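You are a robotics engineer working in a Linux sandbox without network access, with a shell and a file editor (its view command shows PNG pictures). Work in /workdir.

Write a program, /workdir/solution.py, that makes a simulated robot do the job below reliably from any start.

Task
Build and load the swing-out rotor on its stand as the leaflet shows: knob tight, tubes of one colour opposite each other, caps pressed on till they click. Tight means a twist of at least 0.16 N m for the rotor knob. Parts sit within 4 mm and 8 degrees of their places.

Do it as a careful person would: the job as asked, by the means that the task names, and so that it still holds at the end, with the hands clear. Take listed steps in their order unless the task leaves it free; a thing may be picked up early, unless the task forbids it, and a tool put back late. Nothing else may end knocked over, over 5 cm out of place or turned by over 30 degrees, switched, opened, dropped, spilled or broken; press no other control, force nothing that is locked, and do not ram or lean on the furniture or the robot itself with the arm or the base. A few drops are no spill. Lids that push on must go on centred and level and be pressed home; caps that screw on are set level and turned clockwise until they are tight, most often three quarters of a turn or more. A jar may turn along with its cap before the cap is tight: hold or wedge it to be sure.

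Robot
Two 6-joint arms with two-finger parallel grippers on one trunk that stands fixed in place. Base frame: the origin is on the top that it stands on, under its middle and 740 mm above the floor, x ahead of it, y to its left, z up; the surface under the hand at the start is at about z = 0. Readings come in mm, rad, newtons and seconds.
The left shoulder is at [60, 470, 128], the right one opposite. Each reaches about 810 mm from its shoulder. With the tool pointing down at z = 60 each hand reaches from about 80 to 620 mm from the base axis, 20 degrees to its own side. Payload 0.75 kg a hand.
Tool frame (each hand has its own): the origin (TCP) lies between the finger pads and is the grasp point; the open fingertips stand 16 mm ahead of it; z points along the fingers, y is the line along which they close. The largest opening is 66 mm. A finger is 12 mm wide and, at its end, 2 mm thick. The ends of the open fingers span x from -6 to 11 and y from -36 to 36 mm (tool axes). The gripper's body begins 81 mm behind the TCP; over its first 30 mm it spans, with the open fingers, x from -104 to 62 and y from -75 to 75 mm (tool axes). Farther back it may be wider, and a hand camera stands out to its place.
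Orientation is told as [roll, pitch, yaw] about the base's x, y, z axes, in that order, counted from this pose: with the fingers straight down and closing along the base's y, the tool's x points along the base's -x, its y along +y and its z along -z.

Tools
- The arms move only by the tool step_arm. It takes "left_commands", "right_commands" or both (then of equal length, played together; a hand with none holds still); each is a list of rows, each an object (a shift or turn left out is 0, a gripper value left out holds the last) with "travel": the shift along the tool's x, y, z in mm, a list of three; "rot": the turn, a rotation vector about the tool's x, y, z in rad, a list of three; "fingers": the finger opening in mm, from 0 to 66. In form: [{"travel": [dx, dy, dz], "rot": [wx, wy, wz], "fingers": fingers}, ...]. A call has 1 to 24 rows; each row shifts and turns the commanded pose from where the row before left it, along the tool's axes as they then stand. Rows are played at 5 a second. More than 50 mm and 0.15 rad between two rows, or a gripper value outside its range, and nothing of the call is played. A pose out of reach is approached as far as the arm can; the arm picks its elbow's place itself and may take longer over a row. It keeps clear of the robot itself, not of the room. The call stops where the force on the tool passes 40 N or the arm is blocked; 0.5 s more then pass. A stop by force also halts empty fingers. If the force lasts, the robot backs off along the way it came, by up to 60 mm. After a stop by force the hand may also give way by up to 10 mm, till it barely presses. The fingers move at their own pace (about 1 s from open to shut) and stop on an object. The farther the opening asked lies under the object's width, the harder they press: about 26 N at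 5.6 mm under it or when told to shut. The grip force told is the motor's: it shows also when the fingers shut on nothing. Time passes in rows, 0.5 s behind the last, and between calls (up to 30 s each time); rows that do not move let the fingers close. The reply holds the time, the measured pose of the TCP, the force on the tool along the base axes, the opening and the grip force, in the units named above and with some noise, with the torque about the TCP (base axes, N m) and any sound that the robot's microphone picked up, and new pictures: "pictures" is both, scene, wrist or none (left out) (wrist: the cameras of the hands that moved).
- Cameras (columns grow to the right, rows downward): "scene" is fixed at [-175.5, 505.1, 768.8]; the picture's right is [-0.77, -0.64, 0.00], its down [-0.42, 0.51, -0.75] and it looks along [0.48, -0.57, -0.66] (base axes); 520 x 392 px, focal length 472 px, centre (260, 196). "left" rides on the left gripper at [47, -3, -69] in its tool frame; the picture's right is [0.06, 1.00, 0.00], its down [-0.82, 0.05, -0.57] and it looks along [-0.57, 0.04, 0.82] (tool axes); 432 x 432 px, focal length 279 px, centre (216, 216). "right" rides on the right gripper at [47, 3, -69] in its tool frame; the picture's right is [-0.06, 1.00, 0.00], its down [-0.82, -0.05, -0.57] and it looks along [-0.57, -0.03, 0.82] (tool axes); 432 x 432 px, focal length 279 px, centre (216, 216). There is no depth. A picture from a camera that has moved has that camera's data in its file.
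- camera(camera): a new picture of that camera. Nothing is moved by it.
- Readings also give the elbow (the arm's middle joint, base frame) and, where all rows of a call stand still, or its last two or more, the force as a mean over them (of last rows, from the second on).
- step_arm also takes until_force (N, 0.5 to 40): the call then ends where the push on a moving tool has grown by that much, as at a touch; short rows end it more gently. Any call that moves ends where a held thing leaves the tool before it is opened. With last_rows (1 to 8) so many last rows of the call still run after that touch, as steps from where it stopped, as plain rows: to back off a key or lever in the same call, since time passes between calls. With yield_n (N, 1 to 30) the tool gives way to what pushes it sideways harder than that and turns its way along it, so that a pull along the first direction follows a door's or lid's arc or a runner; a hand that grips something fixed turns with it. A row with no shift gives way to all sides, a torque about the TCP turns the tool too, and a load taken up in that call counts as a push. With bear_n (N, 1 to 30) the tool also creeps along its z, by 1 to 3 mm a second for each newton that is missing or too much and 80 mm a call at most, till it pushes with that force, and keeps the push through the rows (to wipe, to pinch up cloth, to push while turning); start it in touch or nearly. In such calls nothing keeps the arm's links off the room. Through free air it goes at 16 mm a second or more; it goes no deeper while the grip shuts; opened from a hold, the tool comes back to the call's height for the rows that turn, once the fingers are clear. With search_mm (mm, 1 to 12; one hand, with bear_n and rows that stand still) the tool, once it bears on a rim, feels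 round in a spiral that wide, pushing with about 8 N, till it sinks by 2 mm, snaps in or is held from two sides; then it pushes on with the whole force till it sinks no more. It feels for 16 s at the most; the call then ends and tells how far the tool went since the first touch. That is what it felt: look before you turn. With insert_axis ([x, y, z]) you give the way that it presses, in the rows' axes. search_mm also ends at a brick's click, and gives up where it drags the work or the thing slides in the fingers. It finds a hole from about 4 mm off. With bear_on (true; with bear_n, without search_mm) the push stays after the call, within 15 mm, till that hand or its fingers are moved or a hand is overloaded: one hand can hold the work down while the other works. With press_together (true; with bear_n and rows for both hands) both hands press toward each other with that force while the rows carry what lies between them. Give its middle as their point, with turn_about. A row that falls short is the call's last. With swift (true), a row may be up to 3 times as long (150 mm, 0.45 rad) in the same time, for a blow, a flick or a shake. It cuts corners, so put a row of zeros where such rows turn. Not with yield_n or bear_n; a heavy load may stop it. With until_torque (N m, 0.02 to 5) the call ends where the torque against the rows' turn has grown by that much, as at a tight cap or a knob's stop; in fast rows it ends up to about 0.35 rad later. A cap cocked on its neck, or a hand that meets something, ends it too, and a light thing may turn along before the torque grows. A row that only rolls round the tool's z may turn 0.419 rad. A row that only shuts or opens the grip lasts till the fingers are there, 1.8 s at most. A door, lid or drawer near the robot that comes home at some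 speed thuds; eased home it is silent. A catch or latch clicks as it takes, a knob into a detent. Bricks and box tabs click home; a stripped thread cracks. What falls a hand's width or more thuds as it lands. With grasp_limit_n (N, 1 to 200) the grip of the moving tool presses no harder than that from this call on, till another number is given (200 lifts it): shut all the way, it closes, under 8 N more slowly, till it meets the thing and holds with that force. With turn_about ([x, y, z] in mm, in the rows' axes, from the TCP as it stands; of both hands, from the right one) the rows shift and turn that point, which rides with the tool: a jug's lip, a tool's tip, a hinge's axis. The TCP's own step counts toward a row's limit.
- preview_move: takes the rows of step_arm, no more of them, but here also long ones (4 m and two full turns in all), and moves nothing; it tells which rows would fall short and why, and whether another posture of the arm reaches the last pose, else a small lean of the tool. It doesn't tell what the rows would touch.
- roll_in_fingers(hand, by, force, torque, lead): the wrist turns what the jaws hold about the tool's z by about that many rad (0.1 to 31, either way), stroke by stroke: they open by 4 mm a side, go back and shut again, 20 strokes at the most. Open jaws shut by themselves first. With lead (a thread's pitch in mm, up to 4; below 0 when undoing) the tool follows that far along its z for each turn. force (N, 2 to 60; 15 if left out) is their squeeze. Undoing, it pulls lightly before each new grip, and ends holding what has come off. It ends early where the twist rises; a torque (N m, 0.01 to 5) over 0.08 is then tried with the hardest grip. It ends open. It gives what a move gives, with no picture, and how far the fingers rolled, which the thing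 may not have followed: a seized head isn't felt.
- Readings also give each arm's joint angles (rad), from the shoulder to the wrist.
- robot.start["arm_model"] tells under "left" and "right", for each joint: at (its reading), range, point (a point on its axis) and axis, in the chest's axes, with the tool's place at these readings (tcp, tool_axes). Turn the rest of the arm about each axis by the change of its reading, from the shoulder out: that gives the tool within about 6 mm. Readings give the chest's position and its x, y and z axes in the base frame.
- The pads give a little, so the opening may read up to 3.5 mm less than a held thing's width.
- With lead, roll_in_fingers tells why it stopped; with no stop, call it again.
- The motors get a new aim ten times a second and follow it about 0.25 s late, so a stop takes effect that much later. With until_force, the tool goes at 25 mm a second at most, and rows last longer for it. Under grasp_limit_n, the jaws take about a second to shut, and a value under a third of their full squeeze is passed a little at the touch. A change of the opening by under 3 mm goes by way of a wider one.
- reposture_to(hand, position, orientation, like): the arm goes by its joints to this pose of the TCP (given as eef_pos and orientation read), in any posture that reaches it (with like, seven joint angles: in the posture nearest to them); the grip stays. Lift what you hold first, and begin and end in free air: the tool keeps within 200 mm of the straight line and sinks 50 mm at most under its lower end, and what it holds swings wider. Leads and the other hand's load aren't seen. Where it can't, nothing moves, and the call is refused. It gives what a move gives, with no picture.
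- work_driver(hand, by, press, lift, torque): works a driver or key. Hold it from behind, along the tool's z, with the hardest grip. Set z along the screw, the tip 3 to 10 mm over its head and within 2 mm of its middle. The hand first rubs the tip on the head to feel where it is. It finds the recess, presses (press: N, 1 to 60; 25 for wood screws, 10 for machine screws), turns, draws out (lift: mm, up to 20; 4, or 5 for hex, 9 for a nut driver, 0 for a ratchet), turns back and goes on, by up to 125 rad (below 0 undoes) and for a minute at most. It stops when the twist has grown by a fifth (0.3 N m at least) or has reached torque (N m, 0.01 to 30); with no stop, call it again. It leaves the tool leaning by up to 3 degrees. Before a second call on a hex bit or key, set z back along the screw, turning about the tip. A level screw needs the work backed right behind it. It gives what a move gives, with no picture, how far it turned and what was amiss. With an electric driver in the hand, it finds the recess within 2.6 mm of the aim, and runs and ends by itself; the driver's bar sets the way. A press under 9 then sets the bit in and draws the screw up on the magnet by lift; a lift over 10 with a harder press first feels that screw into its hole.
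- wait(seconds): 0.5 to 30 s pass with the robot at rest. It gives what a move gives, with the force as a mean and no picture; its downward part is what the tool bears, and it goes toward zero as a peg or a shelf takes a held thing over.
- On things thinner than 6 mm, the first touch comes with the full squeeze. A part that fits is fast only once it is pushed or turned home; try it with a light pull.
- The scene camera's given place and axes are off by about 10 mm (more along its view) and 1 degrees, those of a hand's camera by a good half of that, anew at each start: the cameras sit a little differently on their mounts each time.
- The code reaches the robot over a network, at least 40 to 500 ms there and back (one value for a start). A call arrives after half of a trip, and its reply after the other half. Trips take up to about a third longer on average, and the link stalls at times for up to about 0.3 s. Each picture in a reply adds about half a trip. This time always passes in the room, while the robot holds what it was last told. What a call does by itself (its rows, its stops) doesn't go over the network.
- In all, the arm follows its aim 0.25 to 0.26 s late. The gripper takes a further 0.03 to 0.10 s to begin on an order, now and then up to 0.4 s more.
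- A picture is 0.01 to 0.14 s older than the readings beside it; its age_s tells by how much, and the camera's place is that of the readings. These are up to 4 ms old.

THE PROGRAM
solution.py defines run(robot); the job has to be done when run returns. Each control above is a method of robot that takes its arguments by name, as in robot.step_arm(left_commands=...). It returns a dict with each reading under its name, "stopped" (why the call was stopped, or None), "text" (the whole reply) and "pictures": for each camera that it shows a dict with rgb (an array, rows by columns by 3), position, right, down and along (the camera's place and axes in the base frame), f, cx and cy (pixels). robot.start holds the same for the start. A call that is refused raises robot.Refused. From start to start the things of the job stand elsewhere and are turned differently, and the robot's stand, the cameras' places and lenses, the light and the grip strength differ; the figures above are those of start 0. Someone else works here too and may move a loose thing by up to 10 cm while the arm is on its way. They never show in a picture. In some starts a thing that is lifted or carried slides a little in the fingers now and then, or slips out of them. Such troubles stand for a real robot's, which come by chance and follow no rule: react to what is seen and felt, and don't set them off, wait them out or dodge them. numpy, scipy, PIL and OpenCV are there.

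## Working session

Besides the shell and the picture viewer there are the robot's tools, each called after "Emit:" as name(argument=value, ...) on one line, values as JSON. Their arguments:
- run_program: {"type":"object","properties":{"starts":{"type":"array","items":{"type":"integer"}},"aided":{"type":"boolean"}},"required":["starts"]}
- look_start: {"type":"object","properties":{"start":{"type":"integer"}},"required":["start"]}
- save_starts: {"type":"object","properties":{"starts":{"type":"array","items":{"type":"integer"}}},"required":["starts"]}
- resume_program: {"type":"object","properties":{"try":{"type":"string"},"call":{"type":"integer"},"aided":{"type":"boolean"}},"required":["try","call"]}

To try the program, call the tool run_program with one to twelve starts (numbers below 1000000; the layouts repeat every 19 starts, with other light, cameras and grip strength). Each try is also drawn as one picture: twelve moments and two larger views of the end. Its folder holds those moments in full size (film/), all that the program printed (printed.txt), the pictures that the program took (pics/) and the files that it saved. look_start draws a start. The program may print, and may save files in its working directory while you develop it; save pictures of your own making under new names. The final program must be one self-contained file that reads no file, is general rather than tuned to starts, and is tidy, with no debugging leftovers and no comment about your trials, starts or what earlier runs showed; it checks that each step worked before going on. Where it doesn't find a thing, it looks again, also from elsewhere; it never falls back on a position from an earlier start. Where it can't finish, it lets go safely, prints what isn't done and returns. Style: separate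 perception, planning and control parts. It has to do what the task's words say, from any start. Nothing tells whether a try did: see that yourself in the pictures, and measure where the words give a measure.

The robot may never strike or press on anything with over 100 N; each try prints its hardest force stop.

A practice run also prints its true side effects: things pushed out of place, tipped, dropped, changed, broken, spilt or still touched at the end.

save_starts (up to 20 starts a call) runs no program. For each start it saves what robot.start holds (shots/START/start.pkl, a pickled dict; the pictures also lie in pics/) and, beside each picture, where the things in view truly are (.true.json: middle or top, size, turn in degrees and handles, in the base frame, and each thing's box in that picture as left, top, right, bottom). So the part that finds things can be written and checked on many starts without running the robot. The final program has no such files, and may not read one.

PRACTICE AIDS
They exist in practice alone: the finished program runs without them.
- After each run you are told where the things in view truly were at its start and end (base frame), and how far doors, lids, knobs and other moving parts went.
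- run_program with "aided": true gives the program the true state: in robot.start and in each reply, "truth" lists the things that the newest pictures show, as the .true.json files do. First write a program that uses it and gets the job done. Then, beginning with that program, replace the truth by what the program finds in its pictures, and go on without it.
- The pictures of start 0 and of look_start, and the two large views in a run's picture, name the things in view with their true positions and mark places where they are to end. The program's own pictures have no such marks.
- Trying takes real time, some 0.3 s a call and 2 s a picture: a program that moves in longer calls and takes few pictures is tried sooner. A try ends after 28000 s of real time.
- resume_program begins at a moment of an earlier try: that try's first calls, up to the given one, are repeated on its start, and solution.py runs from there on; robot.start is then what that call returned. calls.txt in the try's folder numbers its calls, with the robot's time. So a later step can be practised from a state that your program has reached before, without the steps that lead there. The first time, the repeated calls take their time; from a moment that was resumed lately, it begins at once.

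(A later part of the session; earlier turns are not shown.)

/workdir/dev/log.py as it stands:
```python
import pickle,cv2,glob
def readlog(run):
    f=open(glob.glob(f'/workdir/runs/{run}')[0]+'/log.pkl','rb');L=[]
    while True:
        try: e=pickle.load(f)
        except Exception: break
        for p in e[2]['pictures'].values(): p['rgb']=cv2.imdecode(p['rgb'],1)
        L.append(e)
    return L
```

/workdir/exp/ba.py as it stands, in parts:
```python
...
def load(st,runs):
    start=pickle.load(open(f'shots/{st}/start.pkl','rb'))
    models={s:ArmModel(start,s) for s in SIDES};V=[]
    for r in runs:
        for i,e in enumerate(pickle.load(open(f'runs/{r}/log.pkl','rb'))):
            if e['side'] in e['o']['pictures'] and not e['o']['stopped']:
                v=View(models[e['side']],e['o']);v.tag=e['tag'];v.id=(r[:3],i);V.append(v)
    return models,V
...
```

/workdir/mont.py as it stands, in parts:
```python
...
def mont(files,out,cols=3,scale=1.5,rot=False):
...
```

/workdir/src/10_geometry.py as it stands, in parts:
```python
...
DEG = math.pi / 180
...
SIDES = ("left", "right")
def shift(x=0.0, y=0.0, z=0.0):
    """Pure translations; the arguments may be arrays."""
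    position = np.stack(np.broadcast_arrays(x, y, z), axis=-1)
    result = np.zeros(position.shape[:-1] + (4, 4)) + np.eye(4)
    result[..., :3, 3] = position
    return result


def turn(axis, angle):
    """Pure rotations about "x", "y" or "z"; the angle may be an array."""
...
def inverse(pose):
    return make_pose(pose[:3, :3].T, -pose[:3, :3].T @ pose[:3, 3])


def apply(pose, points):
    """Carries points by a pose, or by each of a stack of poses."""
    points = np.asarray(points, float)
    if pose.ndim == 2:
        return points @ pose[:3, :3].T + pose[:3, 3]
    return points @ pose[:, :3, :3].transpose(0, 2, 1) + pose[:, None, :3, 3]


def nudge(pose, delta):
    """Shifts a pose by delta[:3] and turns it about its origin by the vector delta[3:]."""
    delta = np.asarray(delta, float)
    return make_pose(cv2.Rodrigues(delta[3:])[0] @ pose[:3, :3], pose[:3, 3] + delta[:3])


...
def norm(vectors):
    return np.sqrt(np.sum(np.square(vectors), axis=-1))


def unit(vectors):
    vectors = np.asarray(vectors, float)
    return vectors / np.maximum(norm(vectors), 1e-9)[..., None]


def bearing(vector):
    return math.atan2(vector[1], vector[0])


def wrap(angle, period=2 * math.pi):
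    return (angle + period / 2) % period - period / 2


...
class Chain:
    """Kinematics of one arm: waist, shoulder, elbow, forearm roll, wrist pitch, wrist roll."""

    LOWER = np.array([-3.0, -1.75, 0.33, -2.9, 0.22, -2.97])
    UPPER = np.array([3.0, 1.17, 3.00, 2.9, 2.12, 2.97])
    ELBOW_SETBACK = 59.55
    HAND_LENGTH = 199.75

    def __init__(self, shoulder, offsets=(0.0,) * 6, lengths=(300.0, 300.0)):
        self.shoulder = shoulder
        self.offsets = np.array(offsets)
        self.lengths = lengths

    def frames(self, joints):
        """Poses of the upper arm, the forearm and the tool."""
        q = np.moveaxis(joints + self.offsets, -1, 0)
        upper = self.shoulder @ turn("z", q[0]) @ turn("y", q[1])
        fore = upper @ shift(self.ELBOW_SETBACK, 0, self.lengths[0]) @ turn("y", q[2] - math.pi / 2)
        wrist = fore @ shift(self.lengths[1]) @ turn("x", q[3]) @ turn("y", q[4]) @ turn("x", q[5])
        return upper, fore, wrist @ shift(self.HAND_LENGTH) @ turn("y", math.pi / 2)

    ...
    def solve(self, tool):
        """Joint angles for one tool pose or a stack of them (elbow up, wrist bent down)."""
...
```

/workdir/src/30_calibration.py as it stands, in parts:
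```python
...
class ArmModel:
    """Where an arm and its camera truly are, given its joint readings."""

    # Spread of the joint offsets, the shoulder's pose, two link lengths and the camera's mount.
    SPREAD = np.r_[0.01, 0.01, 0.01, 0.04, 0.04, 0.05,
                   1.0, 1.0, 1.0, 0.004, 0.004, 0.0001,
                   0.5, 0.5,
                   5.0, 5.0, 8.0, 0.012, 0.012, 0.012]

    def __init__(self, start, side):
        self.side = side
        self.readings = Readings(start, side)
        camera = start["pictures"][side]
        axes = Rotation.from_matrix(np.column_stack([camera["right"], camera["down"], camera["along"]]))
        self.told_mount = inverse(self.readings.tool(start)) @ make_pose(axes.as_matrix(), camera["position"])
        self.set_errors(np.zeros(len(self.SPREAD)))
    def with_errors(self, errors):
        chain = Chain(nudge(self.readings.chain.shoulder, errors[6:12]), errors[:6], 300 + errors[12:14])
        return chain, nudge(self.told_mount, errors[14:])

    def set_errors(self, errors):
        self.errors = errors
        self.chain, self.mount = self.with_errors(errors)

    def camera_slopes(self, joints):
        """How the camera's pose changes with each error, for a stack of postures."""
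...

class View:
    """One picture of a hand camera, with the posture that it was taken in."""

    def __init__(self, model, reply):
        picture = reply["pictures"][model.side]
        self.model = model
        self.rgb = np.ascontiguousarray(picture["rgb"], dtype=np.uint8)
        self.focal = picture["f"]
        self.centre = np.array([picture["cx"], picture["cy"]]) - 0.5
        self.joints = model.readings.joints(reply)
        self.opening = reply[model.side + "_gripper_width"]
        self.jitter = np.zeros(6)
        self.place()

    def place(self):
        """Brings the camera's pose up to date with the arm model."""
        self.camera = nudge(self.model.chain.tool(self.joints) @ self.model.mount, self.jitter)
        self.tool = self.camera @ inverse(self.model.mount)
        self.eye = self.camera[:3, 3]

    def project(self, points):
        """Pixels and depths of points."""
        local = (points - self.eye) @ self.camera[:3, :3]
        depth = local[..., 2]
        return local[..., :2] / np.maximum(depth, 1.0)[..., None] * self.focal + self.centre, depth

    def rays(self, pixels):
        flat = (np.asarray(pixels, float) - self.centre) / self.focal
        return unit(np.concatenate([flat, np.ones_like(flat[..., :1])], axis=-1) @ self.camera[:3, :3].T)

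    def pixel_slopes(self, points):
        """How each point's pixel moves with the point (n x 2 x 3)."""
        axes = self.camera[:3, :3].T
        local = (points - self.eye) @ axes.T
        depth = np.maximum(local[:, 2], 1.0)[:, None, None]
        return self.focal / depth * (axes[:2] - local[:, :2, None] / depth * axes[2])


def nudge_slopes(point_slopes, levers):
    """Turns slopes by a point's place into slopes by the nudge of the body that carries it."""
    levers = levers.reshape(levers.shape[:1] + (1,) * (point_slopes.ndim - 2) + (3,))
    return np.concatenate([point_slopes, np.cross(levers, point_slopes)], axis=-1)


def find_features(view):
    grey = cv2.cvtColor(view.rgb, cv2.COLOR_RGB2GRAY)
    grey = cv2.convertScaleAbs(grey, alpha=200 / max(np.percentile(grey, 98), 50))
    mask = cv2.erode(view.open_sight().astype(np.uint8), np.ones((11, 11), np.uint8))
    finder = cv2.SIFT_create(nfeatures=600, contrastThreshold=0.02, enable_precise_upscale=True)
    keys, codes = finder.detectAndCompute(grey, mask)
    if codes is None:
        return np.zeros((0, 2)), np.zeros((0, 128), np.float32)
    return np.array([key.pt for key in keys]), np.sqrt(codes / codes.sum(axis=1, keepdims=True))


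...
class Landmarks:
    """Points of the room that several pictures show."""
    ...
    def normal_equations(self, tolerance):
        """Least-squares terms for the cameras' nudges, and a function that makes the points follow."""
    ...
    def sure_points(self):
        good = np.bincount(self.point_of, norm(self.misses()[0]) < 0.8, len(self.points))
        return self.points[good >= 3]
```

View /workdir/v/m.jpg

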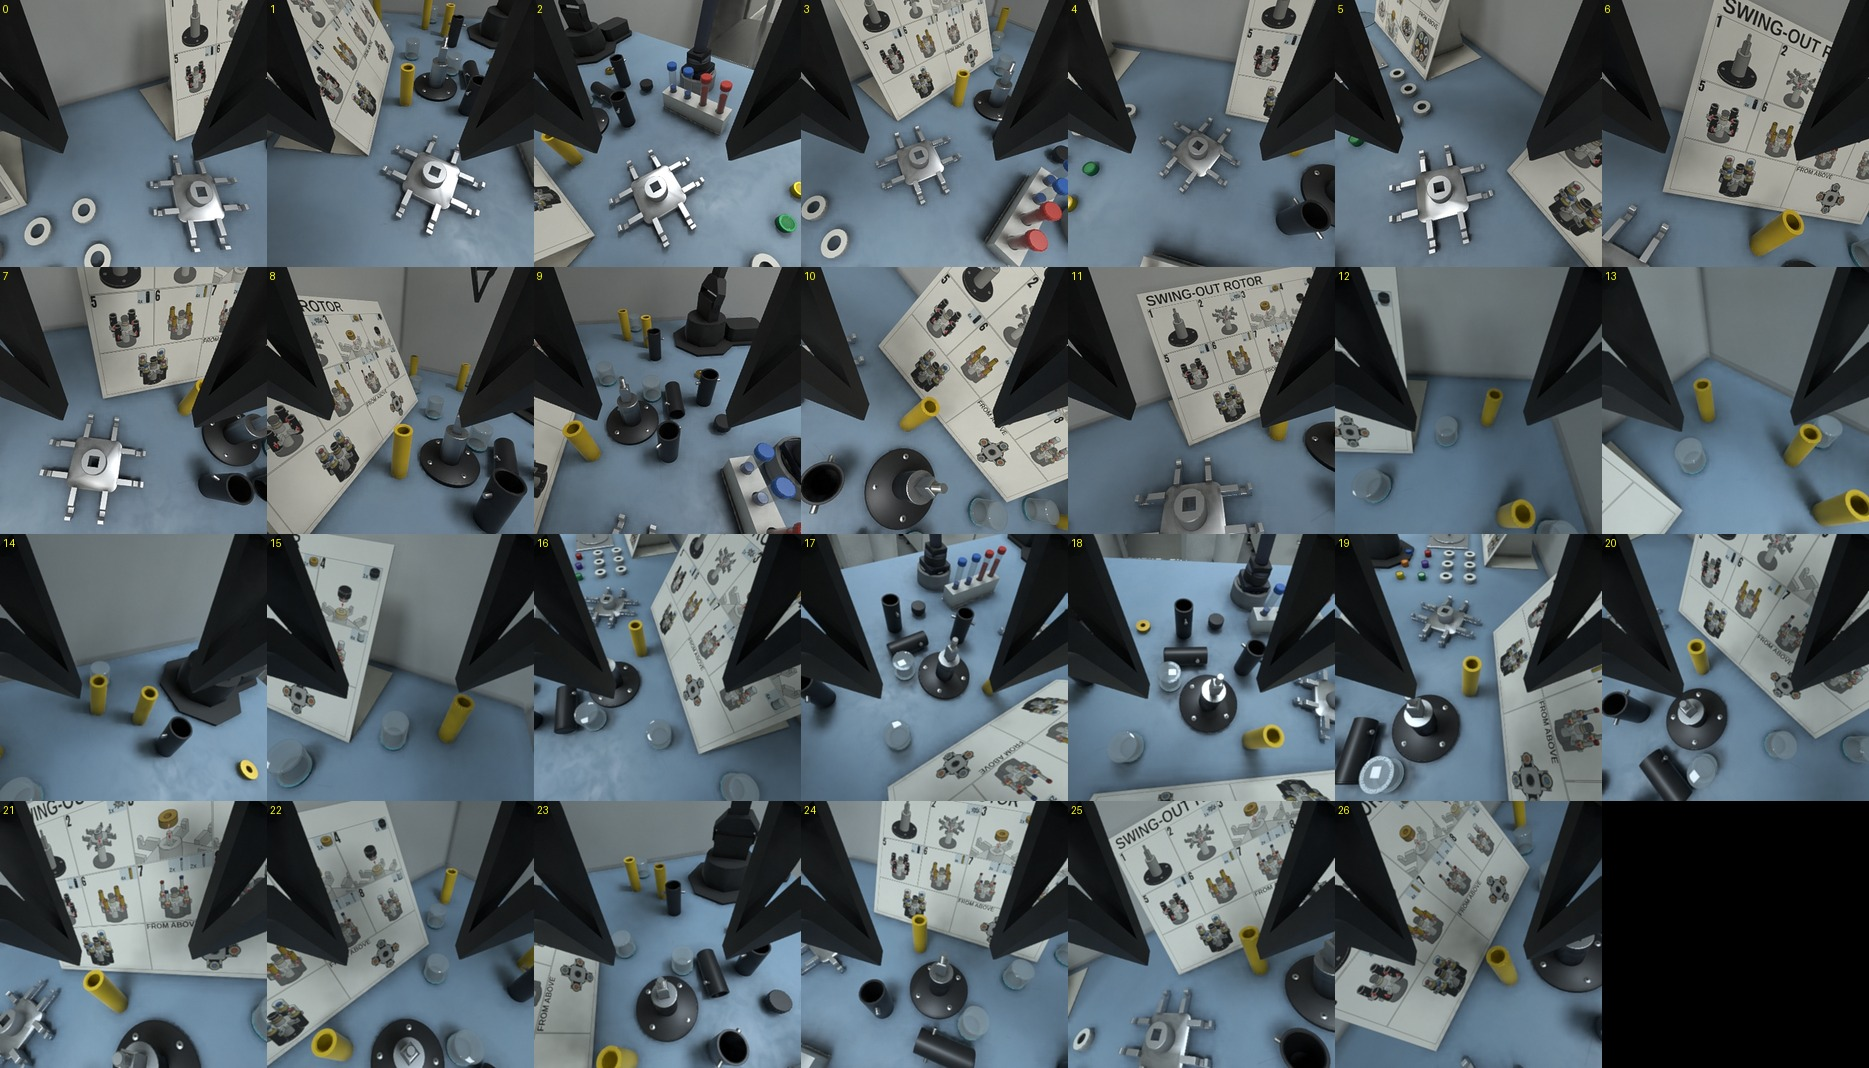

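```bash
cd /workdir; python - <<'E'
s=open('src/10_geometry.py').read()
s=s.replace('''    ELBOW_SETBACK = 59.55
''','''    LINK = 300.0
    ELBOW_SETBACK = 59.55
''').replace('''offsets=(0.0,) * 6, lengths=(300.0, 300.0)):''','''offsets=(0.0,) * 6):''').replace('''        self.lengths = lengths
''','').replace('self.lengths[0]','self.LINK').replace('self.lengths[1]','self.LINK')
open('src/10_geometry.py','w').write(s)
s=open('src/30_calibration.py').read()
s=s.replace('''    # Spread of the joint offsets, the shoulder's pose, two link lengths and the camera's mount.
    SPREAD = np.r_[0.01, 0.01, 0.01, 0.04, 0.04, 0.05,
                   1.0, 1.0, 1.0, 0.004, 0.004, 0.0001,
                   0.5, 0.5,
''','''    # Spread of the joint offsets, the shoulder's pose and the camera's mount.
    SPREAD = np.r_[0.01, 0.01, 0.01, 0.04, 0.04, 0.05,
                   1.5, 1.5, 1.0, 0.007, 0.007, 0.0001,
''').replace(''', errors[:6], 300 + errors[12:14])
        return chain, nudge(self.told_mount, errors[14:])''',''', errors[:6])
        return chain, nudge(self.told_mount, errors[12:])''')
s=s.replace('''    mask = cv2.erode(view.open_sight().astype(np.uint8), np.ones((11, 11), np.uint8))
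''','').replace('finder.detectAndCompute(grey, mask)','finder.detectAndCompute(grey, view.open_sight)')
s=s.replace('''        self.eye = self.camera[:3, 3]

''','''        self.eye = self.camera[:3, 3]
        self.open_sight = np.zeros(self.rgb.shape[:2], np.uint8)
        self.open_sight[3:-3, 3:-3] = 1
        for corners in finger_corners(self.opening):
            hull = cv2.convexHull(np.round(self.project(apply(self.tool, corners))[0]).astype(np.int32))
            cv2.fillConvexPoly(self.open_sight, hull, 0)
            cv2.polylines(self.open_sight, [hull], True, 0, 9)

''')
s=s.replace('''    def rays(self''','''    def shows(self, pixels):
        return read_pixels(self.open_sight, pixels) > 0

    def rays(self''')
s=s.replace('''class View:''','''def finger_corners(opening):
    """The corners of both fingers in tool axes."""
    sections = [(16, -1, 8, 0, 2), (0, -7, 12, 0, 9), (-20, -16, 19, 1, 17), (-48, -28, 28, 3, 24), (-62, -28, 28, 3, 24)]
    finger = np.array([(x, opening / 2 + y, z) for z, *sizes in sections for x in sizes[:2] for y in sizes[2:]])
    return finger, finger * [1, -1, 1]


def read_pixels(image, pixels):
    column = np.clip(pixels[..., 0] + 0.5, 0, image.shape[1] - 1).astype(int)
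    row = np.clip(pixels[..., 1] + 0.5, 0, image.shape[0] - 1).astype(int)
    return image[row, column]


class View:''')
s=s.rstrip()+'''


def calibrate(models, views):
    """Adjusts the arm models until all pictures agree; returns the landmarks found on the way."""
    landmarks = Landmarks(views)
    size = len(ArmModel.SPREAD)
    shared = size * len(models)
    firmness = 1 / np.r_[np.tile(ArmModel.SPREAD, len(models)), np.tile(View.JITTER, len(views))] ** 2
    errors = np.concatenate([model.errors for model in models] + [view.jitter for view in views])
    for tolerance in (20, 10, 5, 3, 2, 1, 1, 0.7, 0.5, 0.5, 0.5):
        matrix, gradient, follow = landmarks.normal_equations(tolerance)
        effect = np.zeros((len(views), 6, shared))
        for index, model in enumerate(models):
            own = [number for number, view in enumerate(views) if view.model is model]
            effect[own, :, index * size:(index + 1) * size] = model.camera_slopes(np.array([views[n].joints for n in own]))
        effect = np.hstack([effect.reshape(-1, shared), np.eye(6 * len(views))])
        step = -np.linalg.solve(effect.T @ matrix @ effect + np.diag(firmness), effect.T @ gradient + firmness * errors)
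        follow(effect @ step)
        errors = errors + step
        for model, own_errors in zip(models, errors[:shared].reshape(-1, size)):
            model.set_errors(own_errors)
        for view, jitter in zip(views, errors[shared:].reshape(-1, 6)):
            view.jitter = jitter
            view.place()
    return landmarks.sure_points()


'''
s=s.replace('''that it was taken in."""

''','''that it was taken in."""

    JITTER = np.array([0.15, 0.15, 0.15, 0.0005, 0.0005, 0.0005])

''')
open('src/30_calibration.py','w').write(s)
E
cat > dev/lib.py <<'E'
import sys,glob,pickle,time,os
os.chdir('/workdir');sys.path[:0]=['dev','.','exp']
from log import readlog;from mont import mont
for f in sorted(glob.glob('src/*.py')): exec(compile(open(f).read(),f,'exec'))
np.set_printoptions(suppress=True,linewidth=200,precision=2)
def survey(st,cal=True):
    L=readlog(f'00[78]_start{st}');start=L[0][2]
    M={s:ArmModel(start,s) for s in SIDES}
    V=[View(M[s],e[2]) for e in L[1:] for s in e[2]['pictures']]
    T={}
    for e in L:
        for t in e[2].get('truth') or []: T[(t['name'],tuple(t['centre']))]=t
    f=f'exp/c{st}.pkl';P=None
    if cal and os.path.exists(f):
        E,J,P=pickle.load(open(f,'rb'))
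        for s in SIDES:M[s].set_errors(E[s])
        for v,j in zip(V,J):v.jitter=j;v.place()
    elif cal:
        P=calibrate(list(M.values()),V);pickle.dump(({s:M[s].errors for s in SIDES},[v.jitter for v in V],P),open(f,'wb'))
    return M,V,P,list(T.values())
E
cat > /tmp/a.py <<'E'
exec(open('/workdir/dev/lib.py').read())
for st in range(int(sys.argv[1]),19,2):
    t=time.time();M,V,P,T=survey(st);u=np.where(ArmModel.SPREAD<.1,1000,1)
    print(st,len(P),round(time.time()-t),np.sqrt((np.array([v.jitter for v in V])**2).mean(0))/View.JITTER,(M['right'].errors*u).round(0).astype(int))
E
export OMP_NUM_THREADS=1; (python /tmp/a.py 0 & python /tmp/a.py 1; wait)
```

```text
1 347 4 [0.2  0.32 0.2  0.34 0.28 0.3 ] [-10   4  -7  31  24  47   0   0   0   2   1   0  -4   1   2  -1  12   2]
3 231 3 [0.14 0.31 0.2  0.31 0.24 0.35] [-8  1  3 -6 20 41  0  0  0  1  1  0 -6  2  6  2  8  2]
5 389 5 [0.28 0.26 0.21 0.46 0.31 0.35] [ -4  -2   3  10  -6 -26  -1  -2   0   0   4   0   5   3  -3   2  14  -2]
7 322 3 [0.25 0.37 0.31 0.45 0.37 0.35] [-10  -3   8  21  44 -67   0   0   0   0  -2   0   5   4  -2   6   4  -5]
9 301 4 [0.31 0.19 0.16 0.27 0.33 0.28] [-13   6  -2  20   3 -70   0   0   0   2  -5   0   0   4   3   6   0  -5]
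11 219 3 [0.21 0.27 0.25 0.31 0.41 0.34] [ 13  -5   0  -4  -1 -29  -1  -1   0  -1  -1   0  -2   4   3   1  10  -3]
13 276 4 [0.32 0.33 0.27 0.39 0.48 0.38] [  2  -3  -1 -14   3  40   0   1   0  -3   4   0  -4  -9   1   4  -7   5]
15 330 4 [0.29 0.28 0.28 0.29 0.43 0.41] [ -1  -3   3   8 -14  25   0   1   0  -1  -2   0   1   0  10  -7   5   1]
17 279 3 [0.18 0.19 0.12 0.27 0.25 0.28] [  1  -1  -4 -15  -3  36   0   0   0  -2   4   0   4  -1  10   2  -5   2]
0 385 4 [0.26 0.23 0.3  0.35 0.34 0.31] [ 10   5  -5 -35 -10 -49   0   1   0  -3  -2   0   0  -2  -1   3  -6  -2]
2 245 3 [0.2  0.22 0.16 0.18 0.24 0.31] [-3 -2 -3  6 30 12  0  0  0  2  1  0 -1 -1 16  6  7  1]
4 472 4 [0.34 0.42 0.27 0.43 0.33 0.52] [ 17  -1   5 -60  -7 -45  -1   0   0  -4  -3   0   6   2  -8  -3  -3  -3]
6 235 3 [0.19 0.15 0.21 0.22 0.26 0.22] [ -9   1  12  23  -9  16   0   0   0   3  -9   0  -4  -6   3 -14   2   3]
8 495 5 [0.28 0.32 0.24 0.39 0.3  0.28] [ -8   9   4  29 -20 -43   0   0   0   1  -8   0  -2  -5   6 -18  -3  -1]
10 344 4 [0.33 0.29 0.26 0.4  0.41 0.39] [  8   5  -4 -16  14   0   0   0   0  -2  -6   0  -8   0  10   1   1   0]
12 285 3 [0.23 0.3  0.28 0.39 0.35 0.38] [  5   1   2  14 -35  21   0   0   0  -1  -1   0  -1   1   3  -9   4   1]
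14 337 4 [0.33 0.26 0.38 0.38 0.44 0.32] [-2  4 -1  3  4 38  1  1  0  0 -3  0  3  0  5 -7  2  2]
16 291 4 [0.29 0.22 0.25 0.35 0.41 0.34] [ 10   1  -3 -44  -1  10   0   0   0  -3   5   0   1  -6   6   2  -5   2]
18 296 3 [0.24 0.23 0.24 0.3  0.39 0.27] [-26   8   3  74   5  54   1  -2   0   4  -3   0  -3   1   6  -7   8   3]
```

```bash
cd /workdir; cat > src/20_shapes.py <<'E'
# ======================================================================================
# Geometry: the parts
# ======================================================================================

def ring(radius, height, count=28):
    """Points and tangents of a level circle, as rows of six numbers."""
    angle = (np.arange(count) + 0.5) * 2 * math.pi / count
    cosine, sine = np.cos(angle), np.sin(angle)
    return np.column_stack([radius * cosine, radius * sine, np.full(count, height), -sine, cosine, np.zeros(count)])


def line(start, end, spacing=7.0):
    """Points and tangents of a straight edge."""
    along = np.subtract(end, start)
    count = max(round(norm(along) / spacing), 1)
    return np.hstack([start + (np.arange(count)[:, None] + 0.5) / count * along, np.tile(unit(along), (count, 1))])


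def loop(*corners):
    return np.vstack([line(a, b) for a, b in zip(corners, corners[1:] + corners[:1])])


def carry_edges(pose, edges):
    return np.hstack([apply(pose, edges[:, :3]), edges[:, 3:] @ pose[:3, :3].T])


def crossing(start, along, low, high):
    """Where rays enter and leave a slab, as shares of their length."""
    along = np.where(np.abs(along) < 1e-9, 1e-9, along)
    first, second = (low - start) / along, (high - start) / along
    return np.minimum(first, second), np.maximum(first, second)


class Drum:
    """A solid cylinder about the z axis of its pose."""

    def __init__(self, radius, low, high, pose=np.eye(4)):
        self.radius, self.low, self.high = radius, low, high
        self.pose, self.inward = pose, inverse(pose)

    def flanks(self, eye):
        """The two straight edges of the silhouette."""
        eye = apply(self.inward, eye)
        half = math.acos(self.radius / max(norm(eye[:2]), self.radius))
        edge = line((self.radius, 0, self.low), (self.radius, 0, self.high), min(self.radius, 6.0))
        return np.vstack([carry_edges(self.pose @ turn("z", bearing(eye) + side), edge) for side in (-half, half)])

    def hides(self, points, eye, growth):
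        start = apply(self.inward, points)
        along = apply(self.inward, eye) - start
        enter, leave = crossing(start[:, 2], along[:, 2], self.low - growth, self.high + growth)
        squared = np.sum(along[:, :2] ** 2, axis=1) + 1e-9
        nearest = -np.sum(start[:, :2] * along[:, :2], axis=1) / squared
        spread = nearest**2 - (np.sum(start[:, :2] ** 2, axis=1) - (self.radius + growth) ** 2) / squared
        half = np.sqrt(np.maximum(spread, 0))
        return np.maximum(np.maximum(enter, nearest - half), 0) < np.minimum(np.minimum(leave, nearest + half), 1)

    def distance(self, points):
        local = apply(self.inward, points)
        sideways = norm(local[..., :2]) - self.radius
        lengthways = np.maximum(self.low - local[..., 2], local[..., 2] - self.high)
        return np.hypot(np.maximum(sideways, 0), np.maximum(lengthways, 0))


class Block:
    """A solid box along the axes of its pose."""

    def __init__(self, corner, opposite, pose=np.eye(4)):
        self.low, self.high = np.minimum(corner, opposite), np.maximum(corner, opposite)
        self.inward = inverse(pose)

    def flanks(self, eye):
        return np.zeros((0, 6))

    def hides(self, points, eye, growth):
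        start = apply(self.inward, points)
        enter, leave = crossing(start, apply(self.inward, eye) - start, self.low - growth, self.high + growth)
        return np.maximum(enter.max(axis=1), 0) < np.minimum(leave.min(axis=1), 1)

    def distance(self, points):
        local = apply(self.inward, points)
        return norm(local - np.clip(local, self.low, self.high))


@dataclass(eq=False)
class Shape:
    """A kind of part. Its origin is the middle of its foot, and z is its axis."""

    name: str
    number: int
    radius: float
    height: float
    solids: list
    edges: list
    colour: str
    colour_points: list
    period: float = 0.0  # the turn after which it looks the same; 0 if it is round
    opaque: bool = True

    def hides(self, points, eye, growth):
        return np.any([solid.hides(points, eye, growth) for solid in self.solids], axis=0)

    def outline(self, eye):
        """The edges that an eye sees, all in the part's own axes."""
        edges = np.vstack(self.edges + [solid.flanks(eye) for solid in self.solids])
        return edges[~self.hides(edges[:, :3], eye, -0.3)]


QUARTERS = turn("z", np.arange(4) * math.pi / 2)
PIN_HEIGHT = 68.5
PIN_AXES = shift(z=PIN_HEIGHT) @ turn("x", np.array([-0.5, 0.5]) * math.pi)


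def rotor_shape():
    solids, edges = [Drum(19, 12, 38)], [ring(19, 38)]
    for quarter in QUARTERS:
        solids.append(Block((0, -30, 0), (42, 30, 12), quarter))
        own = [line((42, -20, 12), (42, 20, 12)), line((8.4, -8.4, 38), (8.4, 8.4, 38), 5),
               carry_edges(shift(30, 30), ring(12, 12, 12)[:3])]
        for inner, outer in ((20.3, 28.8), (-20.3, -28.8)):
            solids += [Block((40, inner, 0), (83.5, outer, 10), quarter), Block((40, inner, 10), (65, outer, 20), quarter),
                       Block((78.5, inner, 10), (83.5, outer, 20), quarter)]
            own += [loop((near, inner, 20), (far, inner, 20), (far, outer, 20), (near, outer, 20))
                    for near, far in ((40, 64.5), (79, 83.5))]
            own += [line((42, y, 0), (83.5, y, 0)) for y in (inner, outer)]
            own += [line((83.5, y, 0), (83.5, y, 20)) for y in (inner, outer)] + [line((83.5, inner, 0), (83.5, outer, 0))]
        edges.append(carry_edges(quarter, np.vstack(own)))
    marks = apply(QUARTERS, [(28, 0, 12), (55, 24.5, 15), (55, -24.5, 15)]).reshape(-1, 3)
    return Shape("rotor", 1, 88, 38, solids, edges, "grey", marks, math.pi / 2)


def tube_shape(colour):
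    return Shape(colour + " tube", 2, 11, 120, [Drum(11, 108, 120), Drum(8.3, 20, 108)],
                 [ring(11, 120, 20), ring(11, 108, 20)], colour, [(0, 0, 112), (0, 0, 117)])


STAND = Shape("stand", 1, 57.5, 134, [Drum(57.5, 0, 8), Drum(20, 8, 78), Block((-8, -8, 78), (8, 8, 112)), Drum(4.8, 114, 134)],
              [ring(57.5, 8, 48), ring(57.5, 0, 48), ring(20, 78)]
              + [carry_edges(quarter, line((8, 8, 78), (8, 8, 111), 4)) for quarter in QUARTERS],
              "dark", ring(42, 8, 12)[:, :3], math.pi / 2)
ROTOR = rotor_shape()
COLLAR = Shape("collar", 1, 16, 12, [Drum(16, 0, 12)], [ring(16, 12), ring(16, 0), ring(6.3, 12, 12)],
               "brass", ring(11, 8, 6)[:, :3])
KNOB = Shape("knob", 1, 19, 28, [Drum(19, 10, 28), Drum(13, 0, 10)], [ring(19, 28), ring(19, 10)],
             "dark", ring(11, 20, 6)[:, :3])
BUCKET = Shape("bucket", 4, 19, 90, [Drum(19, 0, 90)] + [Drum(3.4, 19, 28, axis) for axis in PIN_AXES],
               [ring(19, 90), ring(19, 0)] + [carry_edges(axis, ring(3.4, 28, 6)) for axis in PIN_AXES],
               "dark", line((0, 0, 0), (0, 0, 90), 15)[:, :3], math.pi)
ADAPTER = Shape("adapter", 4, 14.8, 99, [Drum(14.8, 0, 99)], [ring(14.8, 99), ring(14.8, 0)],
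                "yellow", line((0, 0, 0), (0, 0, 90), 15)[:, :3])
TUBES = (tube_shape("red"), tube_shape("blue"))
CAP = Shape("cap", 4, 22, 55, [Drum(21.7, 5, 55), Drum(22.5, 0, 5)], [ring(21.7, 55), ring(22.5, 0)],
            "milky", line((0, 0, 15), (0, 0, 55), 10)[:, :3], opaque=False)


@dataclass(eq=False)
class Part:
    """One thing in the room."""

    shape: Shape
    pose: np.ndarray
    seat: "Part" = None  # what it has been mounted on

    @property
    def foot(self):
        return self.pose[:3, 3]

    @property
    def middle(self):
        return self.foot + self.pose[:3, 2] * self.shape.height / 2

    @property
    def size(self):
        """The radius of a ball about the middle that holds the part."""
        return math.hypot(self.shape.radius, self.shape.height / 2)

    def hides(self, points, eye):
        inward = inverse(self.pose)
        return self.shape.hides(apply(inward, points), apply(inward, eye), 0.7)

    def distance(self, points):
        local = apply(inverse(self.pose), points)
        return np.min([solid.distance(local) for solid in self.shape.solids], axis=0)


E
cat > src/35_fitting.py <<'E'
# ======================================================================================
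# Perception: fitting a part's outline to the edges in pictures
# ======================================================================================

@dataclass
class Fit:
    pose: np.ndarray
    support: float  # the share of the outline in view that lies on edges
    evidence: int  # how many outline points were in view
    doubt: np.ndarray  # the standard deviation of each of the six ways to move


def in_the_way(part, others, eye):
    """The things that may stand between an eye and a part."""
    along = part.middle - eye
    found = []
    for other in others:
        share = np.clip((other.middle - eye) @ along / (along @ along), 0, 1)
        if other is not part and other.shape.opaque and norm(eye + share * along - other.middle) < other.size + part.size * share:
            found.append(other)
    return found


def visible_outline(shape, pose, view, screens):
    """A part's edge points that a view shows, with their pixels and normals."""
    edges = carry_edges(pose, shape.outline(apply(inverse(pose), view.eye)))
    points = edges[:, :3]
    pixels, depth = view.project(points)
    along = view.project(points + edges[:, 3:])[0] - pixels
    seen = view.shows(pixels) & (depth > 20) & (norm(along) * depth > 0.2 * view.focal)
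    for screen in screens:
        seen &= ~screen.hides(points, view.eye)
    return points[seen], pixels[seen], unit(along[seen, ::-1] * [1, -1])


def edge_offsets(view, pixels, normals, reach):
    """How far along each normal the likeliest edge lies, and how clear it is (0 to 1)."""
    steps = np.arange(-math.ceil(reach) - 1.5, math.ceil(reach) + 1.6, 0.5)
    across = pixels[:, None] + steps[:, None] * normals[:, None]
    profile = sum(cv2.remap(view.smooth, np.float32(across + aside * normals[:, None, ::-1] * [1, -1]), None,
                            cv2.INTER_CUBIC, borderMode=cv2.BORDER_REPLICATE) for aside in (-1.5, 0, 1.5)) / 3
    slope = norm(profile[:, 2:] - profile[:, :-2])
    before, here, after = slope[:, :-2], slope[:, 1:-1], slope[:, 2:]
    offsets = steps[2:-2] + 0.25 * (after - before) / np.maximum(2 * here - before - after, 1e-6)
    clarity = np.where((here > before) & (here >= after), here**2 / (here**2 + view.grain**2), 0)
    best = np.argmax(clarity * here**0.25 * np.exp(-(steps[2:-2] / reach) ** 2), axis=1)
    rows = np.arange(len(pixels))
    return np.clip(offsets[rows, best], -reach, reach), clarity[rows, best]


def fit_part(part, views, others, spread, pivot=None, slack=4.0):
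    """Refines a part's pose. It may shift and turn by about spread, in the axes of the pivot."""
    pivot = part.pose if pivot is None else pivot
    carried = inverse(pivot) @ part.pose
    views = [(view, in_the_way(part, others, view.eye)) for view in views]
    firmness = np.diag(1 / np.maximum(spread, 1e-5) ** 2)
    motion, pose = np.zeros(6), part.pose
    for reach_mm in slack * np.array([1, 1, 0.7, 0.5, 0.3, 0.15, 0, 0]):
        matrix, gradient, hits, evidence = firmness.copy(), -firmness @ motion, 0.0, 0
        for view, screens in views:
            points, pixels, normals = visible_outline(part.shape, pose, view, screens)
            if len(points) < 5:
                continue
            scale = view.focal / np.median(norm(points - view.eye))
            reach = max(reach_mm * scale, 1.5 + 0.5 * scale)
            offsets, clarity = edge_offsets(view, pixels, normals, reach)
            hits += np.sum(clarity * np.exp(-(offsets / (0.9 + 0.3 * scale)) ** 2))
            evidence += len(points)
            weight = clarity / (1 + (offsets / (0.35 * reach)) ** 2) ** 2 / (0.8 + 0.4 * scale) ** 2
            by_point = np.einsum("ni,nij->nj", normals, view.pixel_slopes(points)) @ pivot[:3, :3]
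            slopes = nudge_slopes(by_point, apply(inverse(pivot), points) - motion[:3])
            matrix += slopes.T @ (slopes * weight[:, None])
            gradient += slopes.T @ (offsets * weight)
        motion += np.linalg.solve(matrix, gradient)
        pose = pivot @ nudge(np.eye(4), motion) @ carried
    return Fit(pose, hits / max(evidence, 1), evidence, np.sqrt(np.diag(np.linalg.inv(matrix))))


def views_of(part, views, most=8):
    """The views that show a part best."""
    showing = []
    for view in views:
        pixels, depth = view.project(apply(part.pose, part.shape.colour_points))
        share = np.mean(view.shows(pixels) & (depth > 20))
        if share > 0.3:
            showing.append((norm(part.middle - view.eye) / share, view))
    return [view for _, view in sorted(showing, key=lambda entry: entry[0])[:most]]


E
python - <<'E'
s=open('src/30_calibration.py').read()
s=s.replace('''        self.focal = picture["f"]
''','''        self.smooth = cv2.GaussianBlur(self.rgb.astype(np.float32), (0, 0), 0.6)
        self.grain = 1.0 + 1.5 * np.percentile(norm(np.diff(self.smooth[:200], axis=1)), 40)
        self.focal = picture["f"]
''')
open('src/30_calibration.py','w').write(s)
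E
cat >> dev/lib.py <<'E'
NAME={'rotor':ROTOR,'brass collar':COLLAR,'rotor knob':KNOB,'rotor bucket':BUCKET,'tube adapter':ADAPTER,'red sample tube':TUBES[0],'blue sample tube':TUBES[1],'bucket cap':CAP}
def true_parts(T): return [Part(NAME[t['name']],shift(*t['centre'][:2],t['foot_top_z'][0])@turn('z',t['yaw']*DEG)) for t in T if t['tilt']<10]
def crop(v,parts,others=(),c=None,half=None,size=240,gam=.7,rot=False):
    p=parts[0];uv,d=v.project(p.middle if c is None else np.array(c,float));h=(half or p.size*1.15)*v.focal/d;k=size/2/h
    A=np.array([[k,0,size/2-k*uv[0]],[0,k,size/2-k*uv[1]]])
    im=cv2.warpAffine(v.rgb,A,(size,size),flags=cv2.INTER_CUBIC);im=(255*(im/255.)**gam).astype(np.uint8)
    for p,col in zip(parts,[(255,0,0),(0,255,0),(255,0,255),(0,255,255)]*9):
        for q in visible_outline(p.shape,p.pose,v,in_the_way(p,others,v.eye))[1]: cv2.circle(im,tuple(np.round((A@np.r_[q,1])*16).astype(int).tolist()),12,col,-1,cv2.LINE_AA,4)
    return im[::-1,::-1].copy()
def full(v,parts,others=(),k=1.5,gam=.7):
    im=cv2.resize(v.rgb,None,fx=k,fy=k,interpolation=cv2.INTER_CUBIC);im=(255*(im/255.)**gam).astype(np.uint8)
    for p,col in zip(parts,[(255,0,0),(0,255,0),(255,0,255),(0,255,255)]*9):
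        for q in visible_outline(p.shape,p.pose,v,in_the_way(p,others,v.eye))[1]: cv2.circle(im,tuple(np.round(((q+.5)*k-.5)*16).astype(int).tolist()),12,col,-1,cv2.LINE_AA,4)
    return im[::-1,::-1].copy()
def show(ims,cols,f='v/m.jpg'): mont(ims,f,cols,1)
E
cat > /tmp/a.py <<'E'
exec(open('/workdir/dev/lib.py').read())
R={}
for st in range(int(sys.argv[1]),19,2):
    t=time.time();M,V,P,T=survey(st);TP=true_parts(T);F=[]
    for p in TP:
        f=fit_part(p,views_of(p,V),TP,[10,10,10,0,0,.1 if p.shape.period else 0],slack=8);F.append(f)
    ok=np.array([f.evidence>100 and f.support>.4 and p.shape not in TUBES for f,p in zip(F,TP)])
    A=np.array([f.pose[:3,3] for f in F]);B=np.array([p.foot for p in TP])
    r=Rotation.align_vectors(B[ok]-B[ok].mean(0),A[ok]-A[ok].mean(0))[0];E=r.apply(A-A[ok].mean(0))+B[ok].mean(0)-B
    print(st,'off',(A-B)[ok].mean(0),'rot',r.as_rotvec()*1e3,'rms',np.sqrt((E[ok]**2).mean(0)),'grain',round(V[0].grain,1),round(V[-1].grain,1),round(time.time()-t,1),[(p.shape.name,f.evidence,round(f.support,2)) for p,f,e in zip(TP,F,E) if (norm(e)>2.5 or f.support<.45) and p.shape not in TUBES])
    for p,f,e in zip(TP,F,E): R.setdefault(p.shape.name,[]).append([f.support,e[2],wrap(bearing(f.pose[:3,0])-bearing(p.pose[:3,0]))/DEG])
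for k,v in R.items(): print(k,np.median(v,0),np.std(v,0))
E
export OMP_NUM_THREADS=1; python /tmp/a.py 0 | sed 's/np.float64//g'
```

```text
0 off [ 3.5  -0.13 -0.56] rot [ 0.67 -1.86  1.31] rms [0.59 0.66 1.42] grain 2.4 2.1 1.1 [('bucket', 516, (0.69))]
2 off [-3.33 -0.02 -0.12] rot [0.96 2.92 1.61] rms [0.46 0.23 0.8 ] grain 2.2 2.4 1.2 []
4 off [-0.3  -2.91 -1.01] rot [-1.22  4.1   2.33] rms [0.6  0.47 0.65] grain 2.3 2.2 1.0 []
6 off [ 0.18  0.46 -0.75] rot [-1.6  -2.03  3.88] rms [0.41 0.32 0.61] grain 2.3 2.2 1.2 []
8 off [ 2.18  1.46 -1.15] rot [ -0.29 -12.14  -1.08] rms [0.38 0.47 1.19] grain 2.0 2.5 1.1 [('bucket', 599, (0.64))]
10 off [-2.68 -0.27  0.28] rot [-1.12 -0.17 -3.19] rms [0.43 0.37 0.58] grain 2.2 2.1 1.3 []
12 off [ 2.04  1.3  -1.02] rot [ 1.74 -5.94 -8.43] rms [1.1  1.46 1.02] grain 2.6 2.2 1.2 [('bucket', 550, (0.43)), ('adapter', 208, (0.45))]
14 off [-0.22  1.18  0.72] rot [ 0.6  -3.02  0.33] rms [0.44 0.43 1.1 ] grain 2.2 2.2 1.0 [('cap', 393, (0.73))]
16 off [ 0.74 -3.04 -2.07] rot [ 0.11 -2.76  4.58] rms [0.49 0.45 0.91] grain 2.4 2.0 1.2 []
18 off [-0.09  1.5  -2.68] rot [ 1.48 -6.07  1.9 ] rms [0.64 0.42 0.81] grain 2.4 2.2 1.2 []
rotor [ 0.81  0.5  -0.2 ] [0.03 0.43 0.35]
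collar [ 0.83 -0.22  0.  ] [0.04 0.64 0.  ]
bucket [0.74 0.2  0.01] [0.08 0.95 1.93]
adapter [0.82 0.15 0.  ] [0.07 0.57 0.  ]
red tube [ 0.59 -0.05  0.  ] [0.07 1.39 0.  ]
blue tube [0.6  0.23 0.  ] [0.04 1.21 0.  ]
knob [ 0.64 -1.38  0.  ] [0.06 0.42 0.  ]
cap [ 0.67 -0.82  0.  ] [0.09 0.98 0.  ]
```

```bash
cd /workdir; cat > /tmp/a.py <<'E'
exec(open('/workdir/dev/lib.py').read())
M,V,P,T=survey(2);TP=true_parts(T)
# close views from run 006 on the same start
for e in pickle.load(open('runs/006_start2/log.pkl','rb')):
    if e['side'] in e['o']['pictures'] and not e['o']['stopped']:
        v=View(M[e['side']],e['o']);v.tag=e['tag'];V.append(v)
TP.append(Part(STAND,shift(394,-90)))
ims=[]
U=[v for v in V if getattr(v,'tag','')!='grip']
for sh in (STAND,ROTOR,COLLAR,KNOB,BUCKET,ADAPTER,TUBES[1],CAP):
    p=min([p for p in TP if p.shape is sh],key=lambda p:sum(norm(v.eye-p.middle) for v in views_of(p,U,3)))
    vs=views_of(p,U,10);f=fit_part(p,vs,TP,[10,10,10]+[.03*(sh in TUBES)]*2+[.1 if p.shape.period else 0],slack=8);p.pose=f.pose
    print(sh.name,p.foot,f.support,f.doubt)
    ims+=[crop(v,[p],TP,size=310) for v in (vs[0],vs[1],vs[3])]
show(ims,6)
show([v.rgb[::-1,::-1]//2+(1-v.open_sight[::-1,::-1,None])*np.uint8([60,0,0]) for v in V if getattr(v,'tag','')=='finger'],6,'v/m1.jpg')
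im=cv2.imread('v/m1.jpg');cv2.imwrite('v/m1.jpg',cv2.resize(cv2.convertScaleAbs(im,alpha=2),None,fx=.5,fy=.5))
E
python /tmp/a.py
```

```text
stand [393.64 -90.43   0.39] 0.7757436500249753 [0.05 0.05 0.17 0.   0.   0.01]
rotor [410.16 145.44   0.72] 0.7495356231156449 [0.04 0.04 0.08 0.   0.   0.  ]
collar [ 284.6  -139.04    0.03] 0.8159655352703628 [0.07 0.08 0.2  0.   0.   0.  ]
knob [ 467.6  -127.13   -1.52] 0.7265355051091641 [0.11 0.11 0.31 0.   0.   0.  ]
bucket [ 245.46 -221.34   -0.56] 0.7958795583263306 [0.06 0.06 0.14 0.   0.   0.01]
adapter [ 217.24 -113.04   -0.48] 0.8528704187003796 [0.06 0.07 0.15 0.   0.   0.  ]
blue tube [220.7  152.81   3.56] 0.6741752629200601 [0.41 0.35 0.18 0.   0.   0.  ]
cap [ 425.09 -379.75   -1.89] 0.6577523393795439 [0.1  0.08 0.22 0.   0.   0.  ]
```

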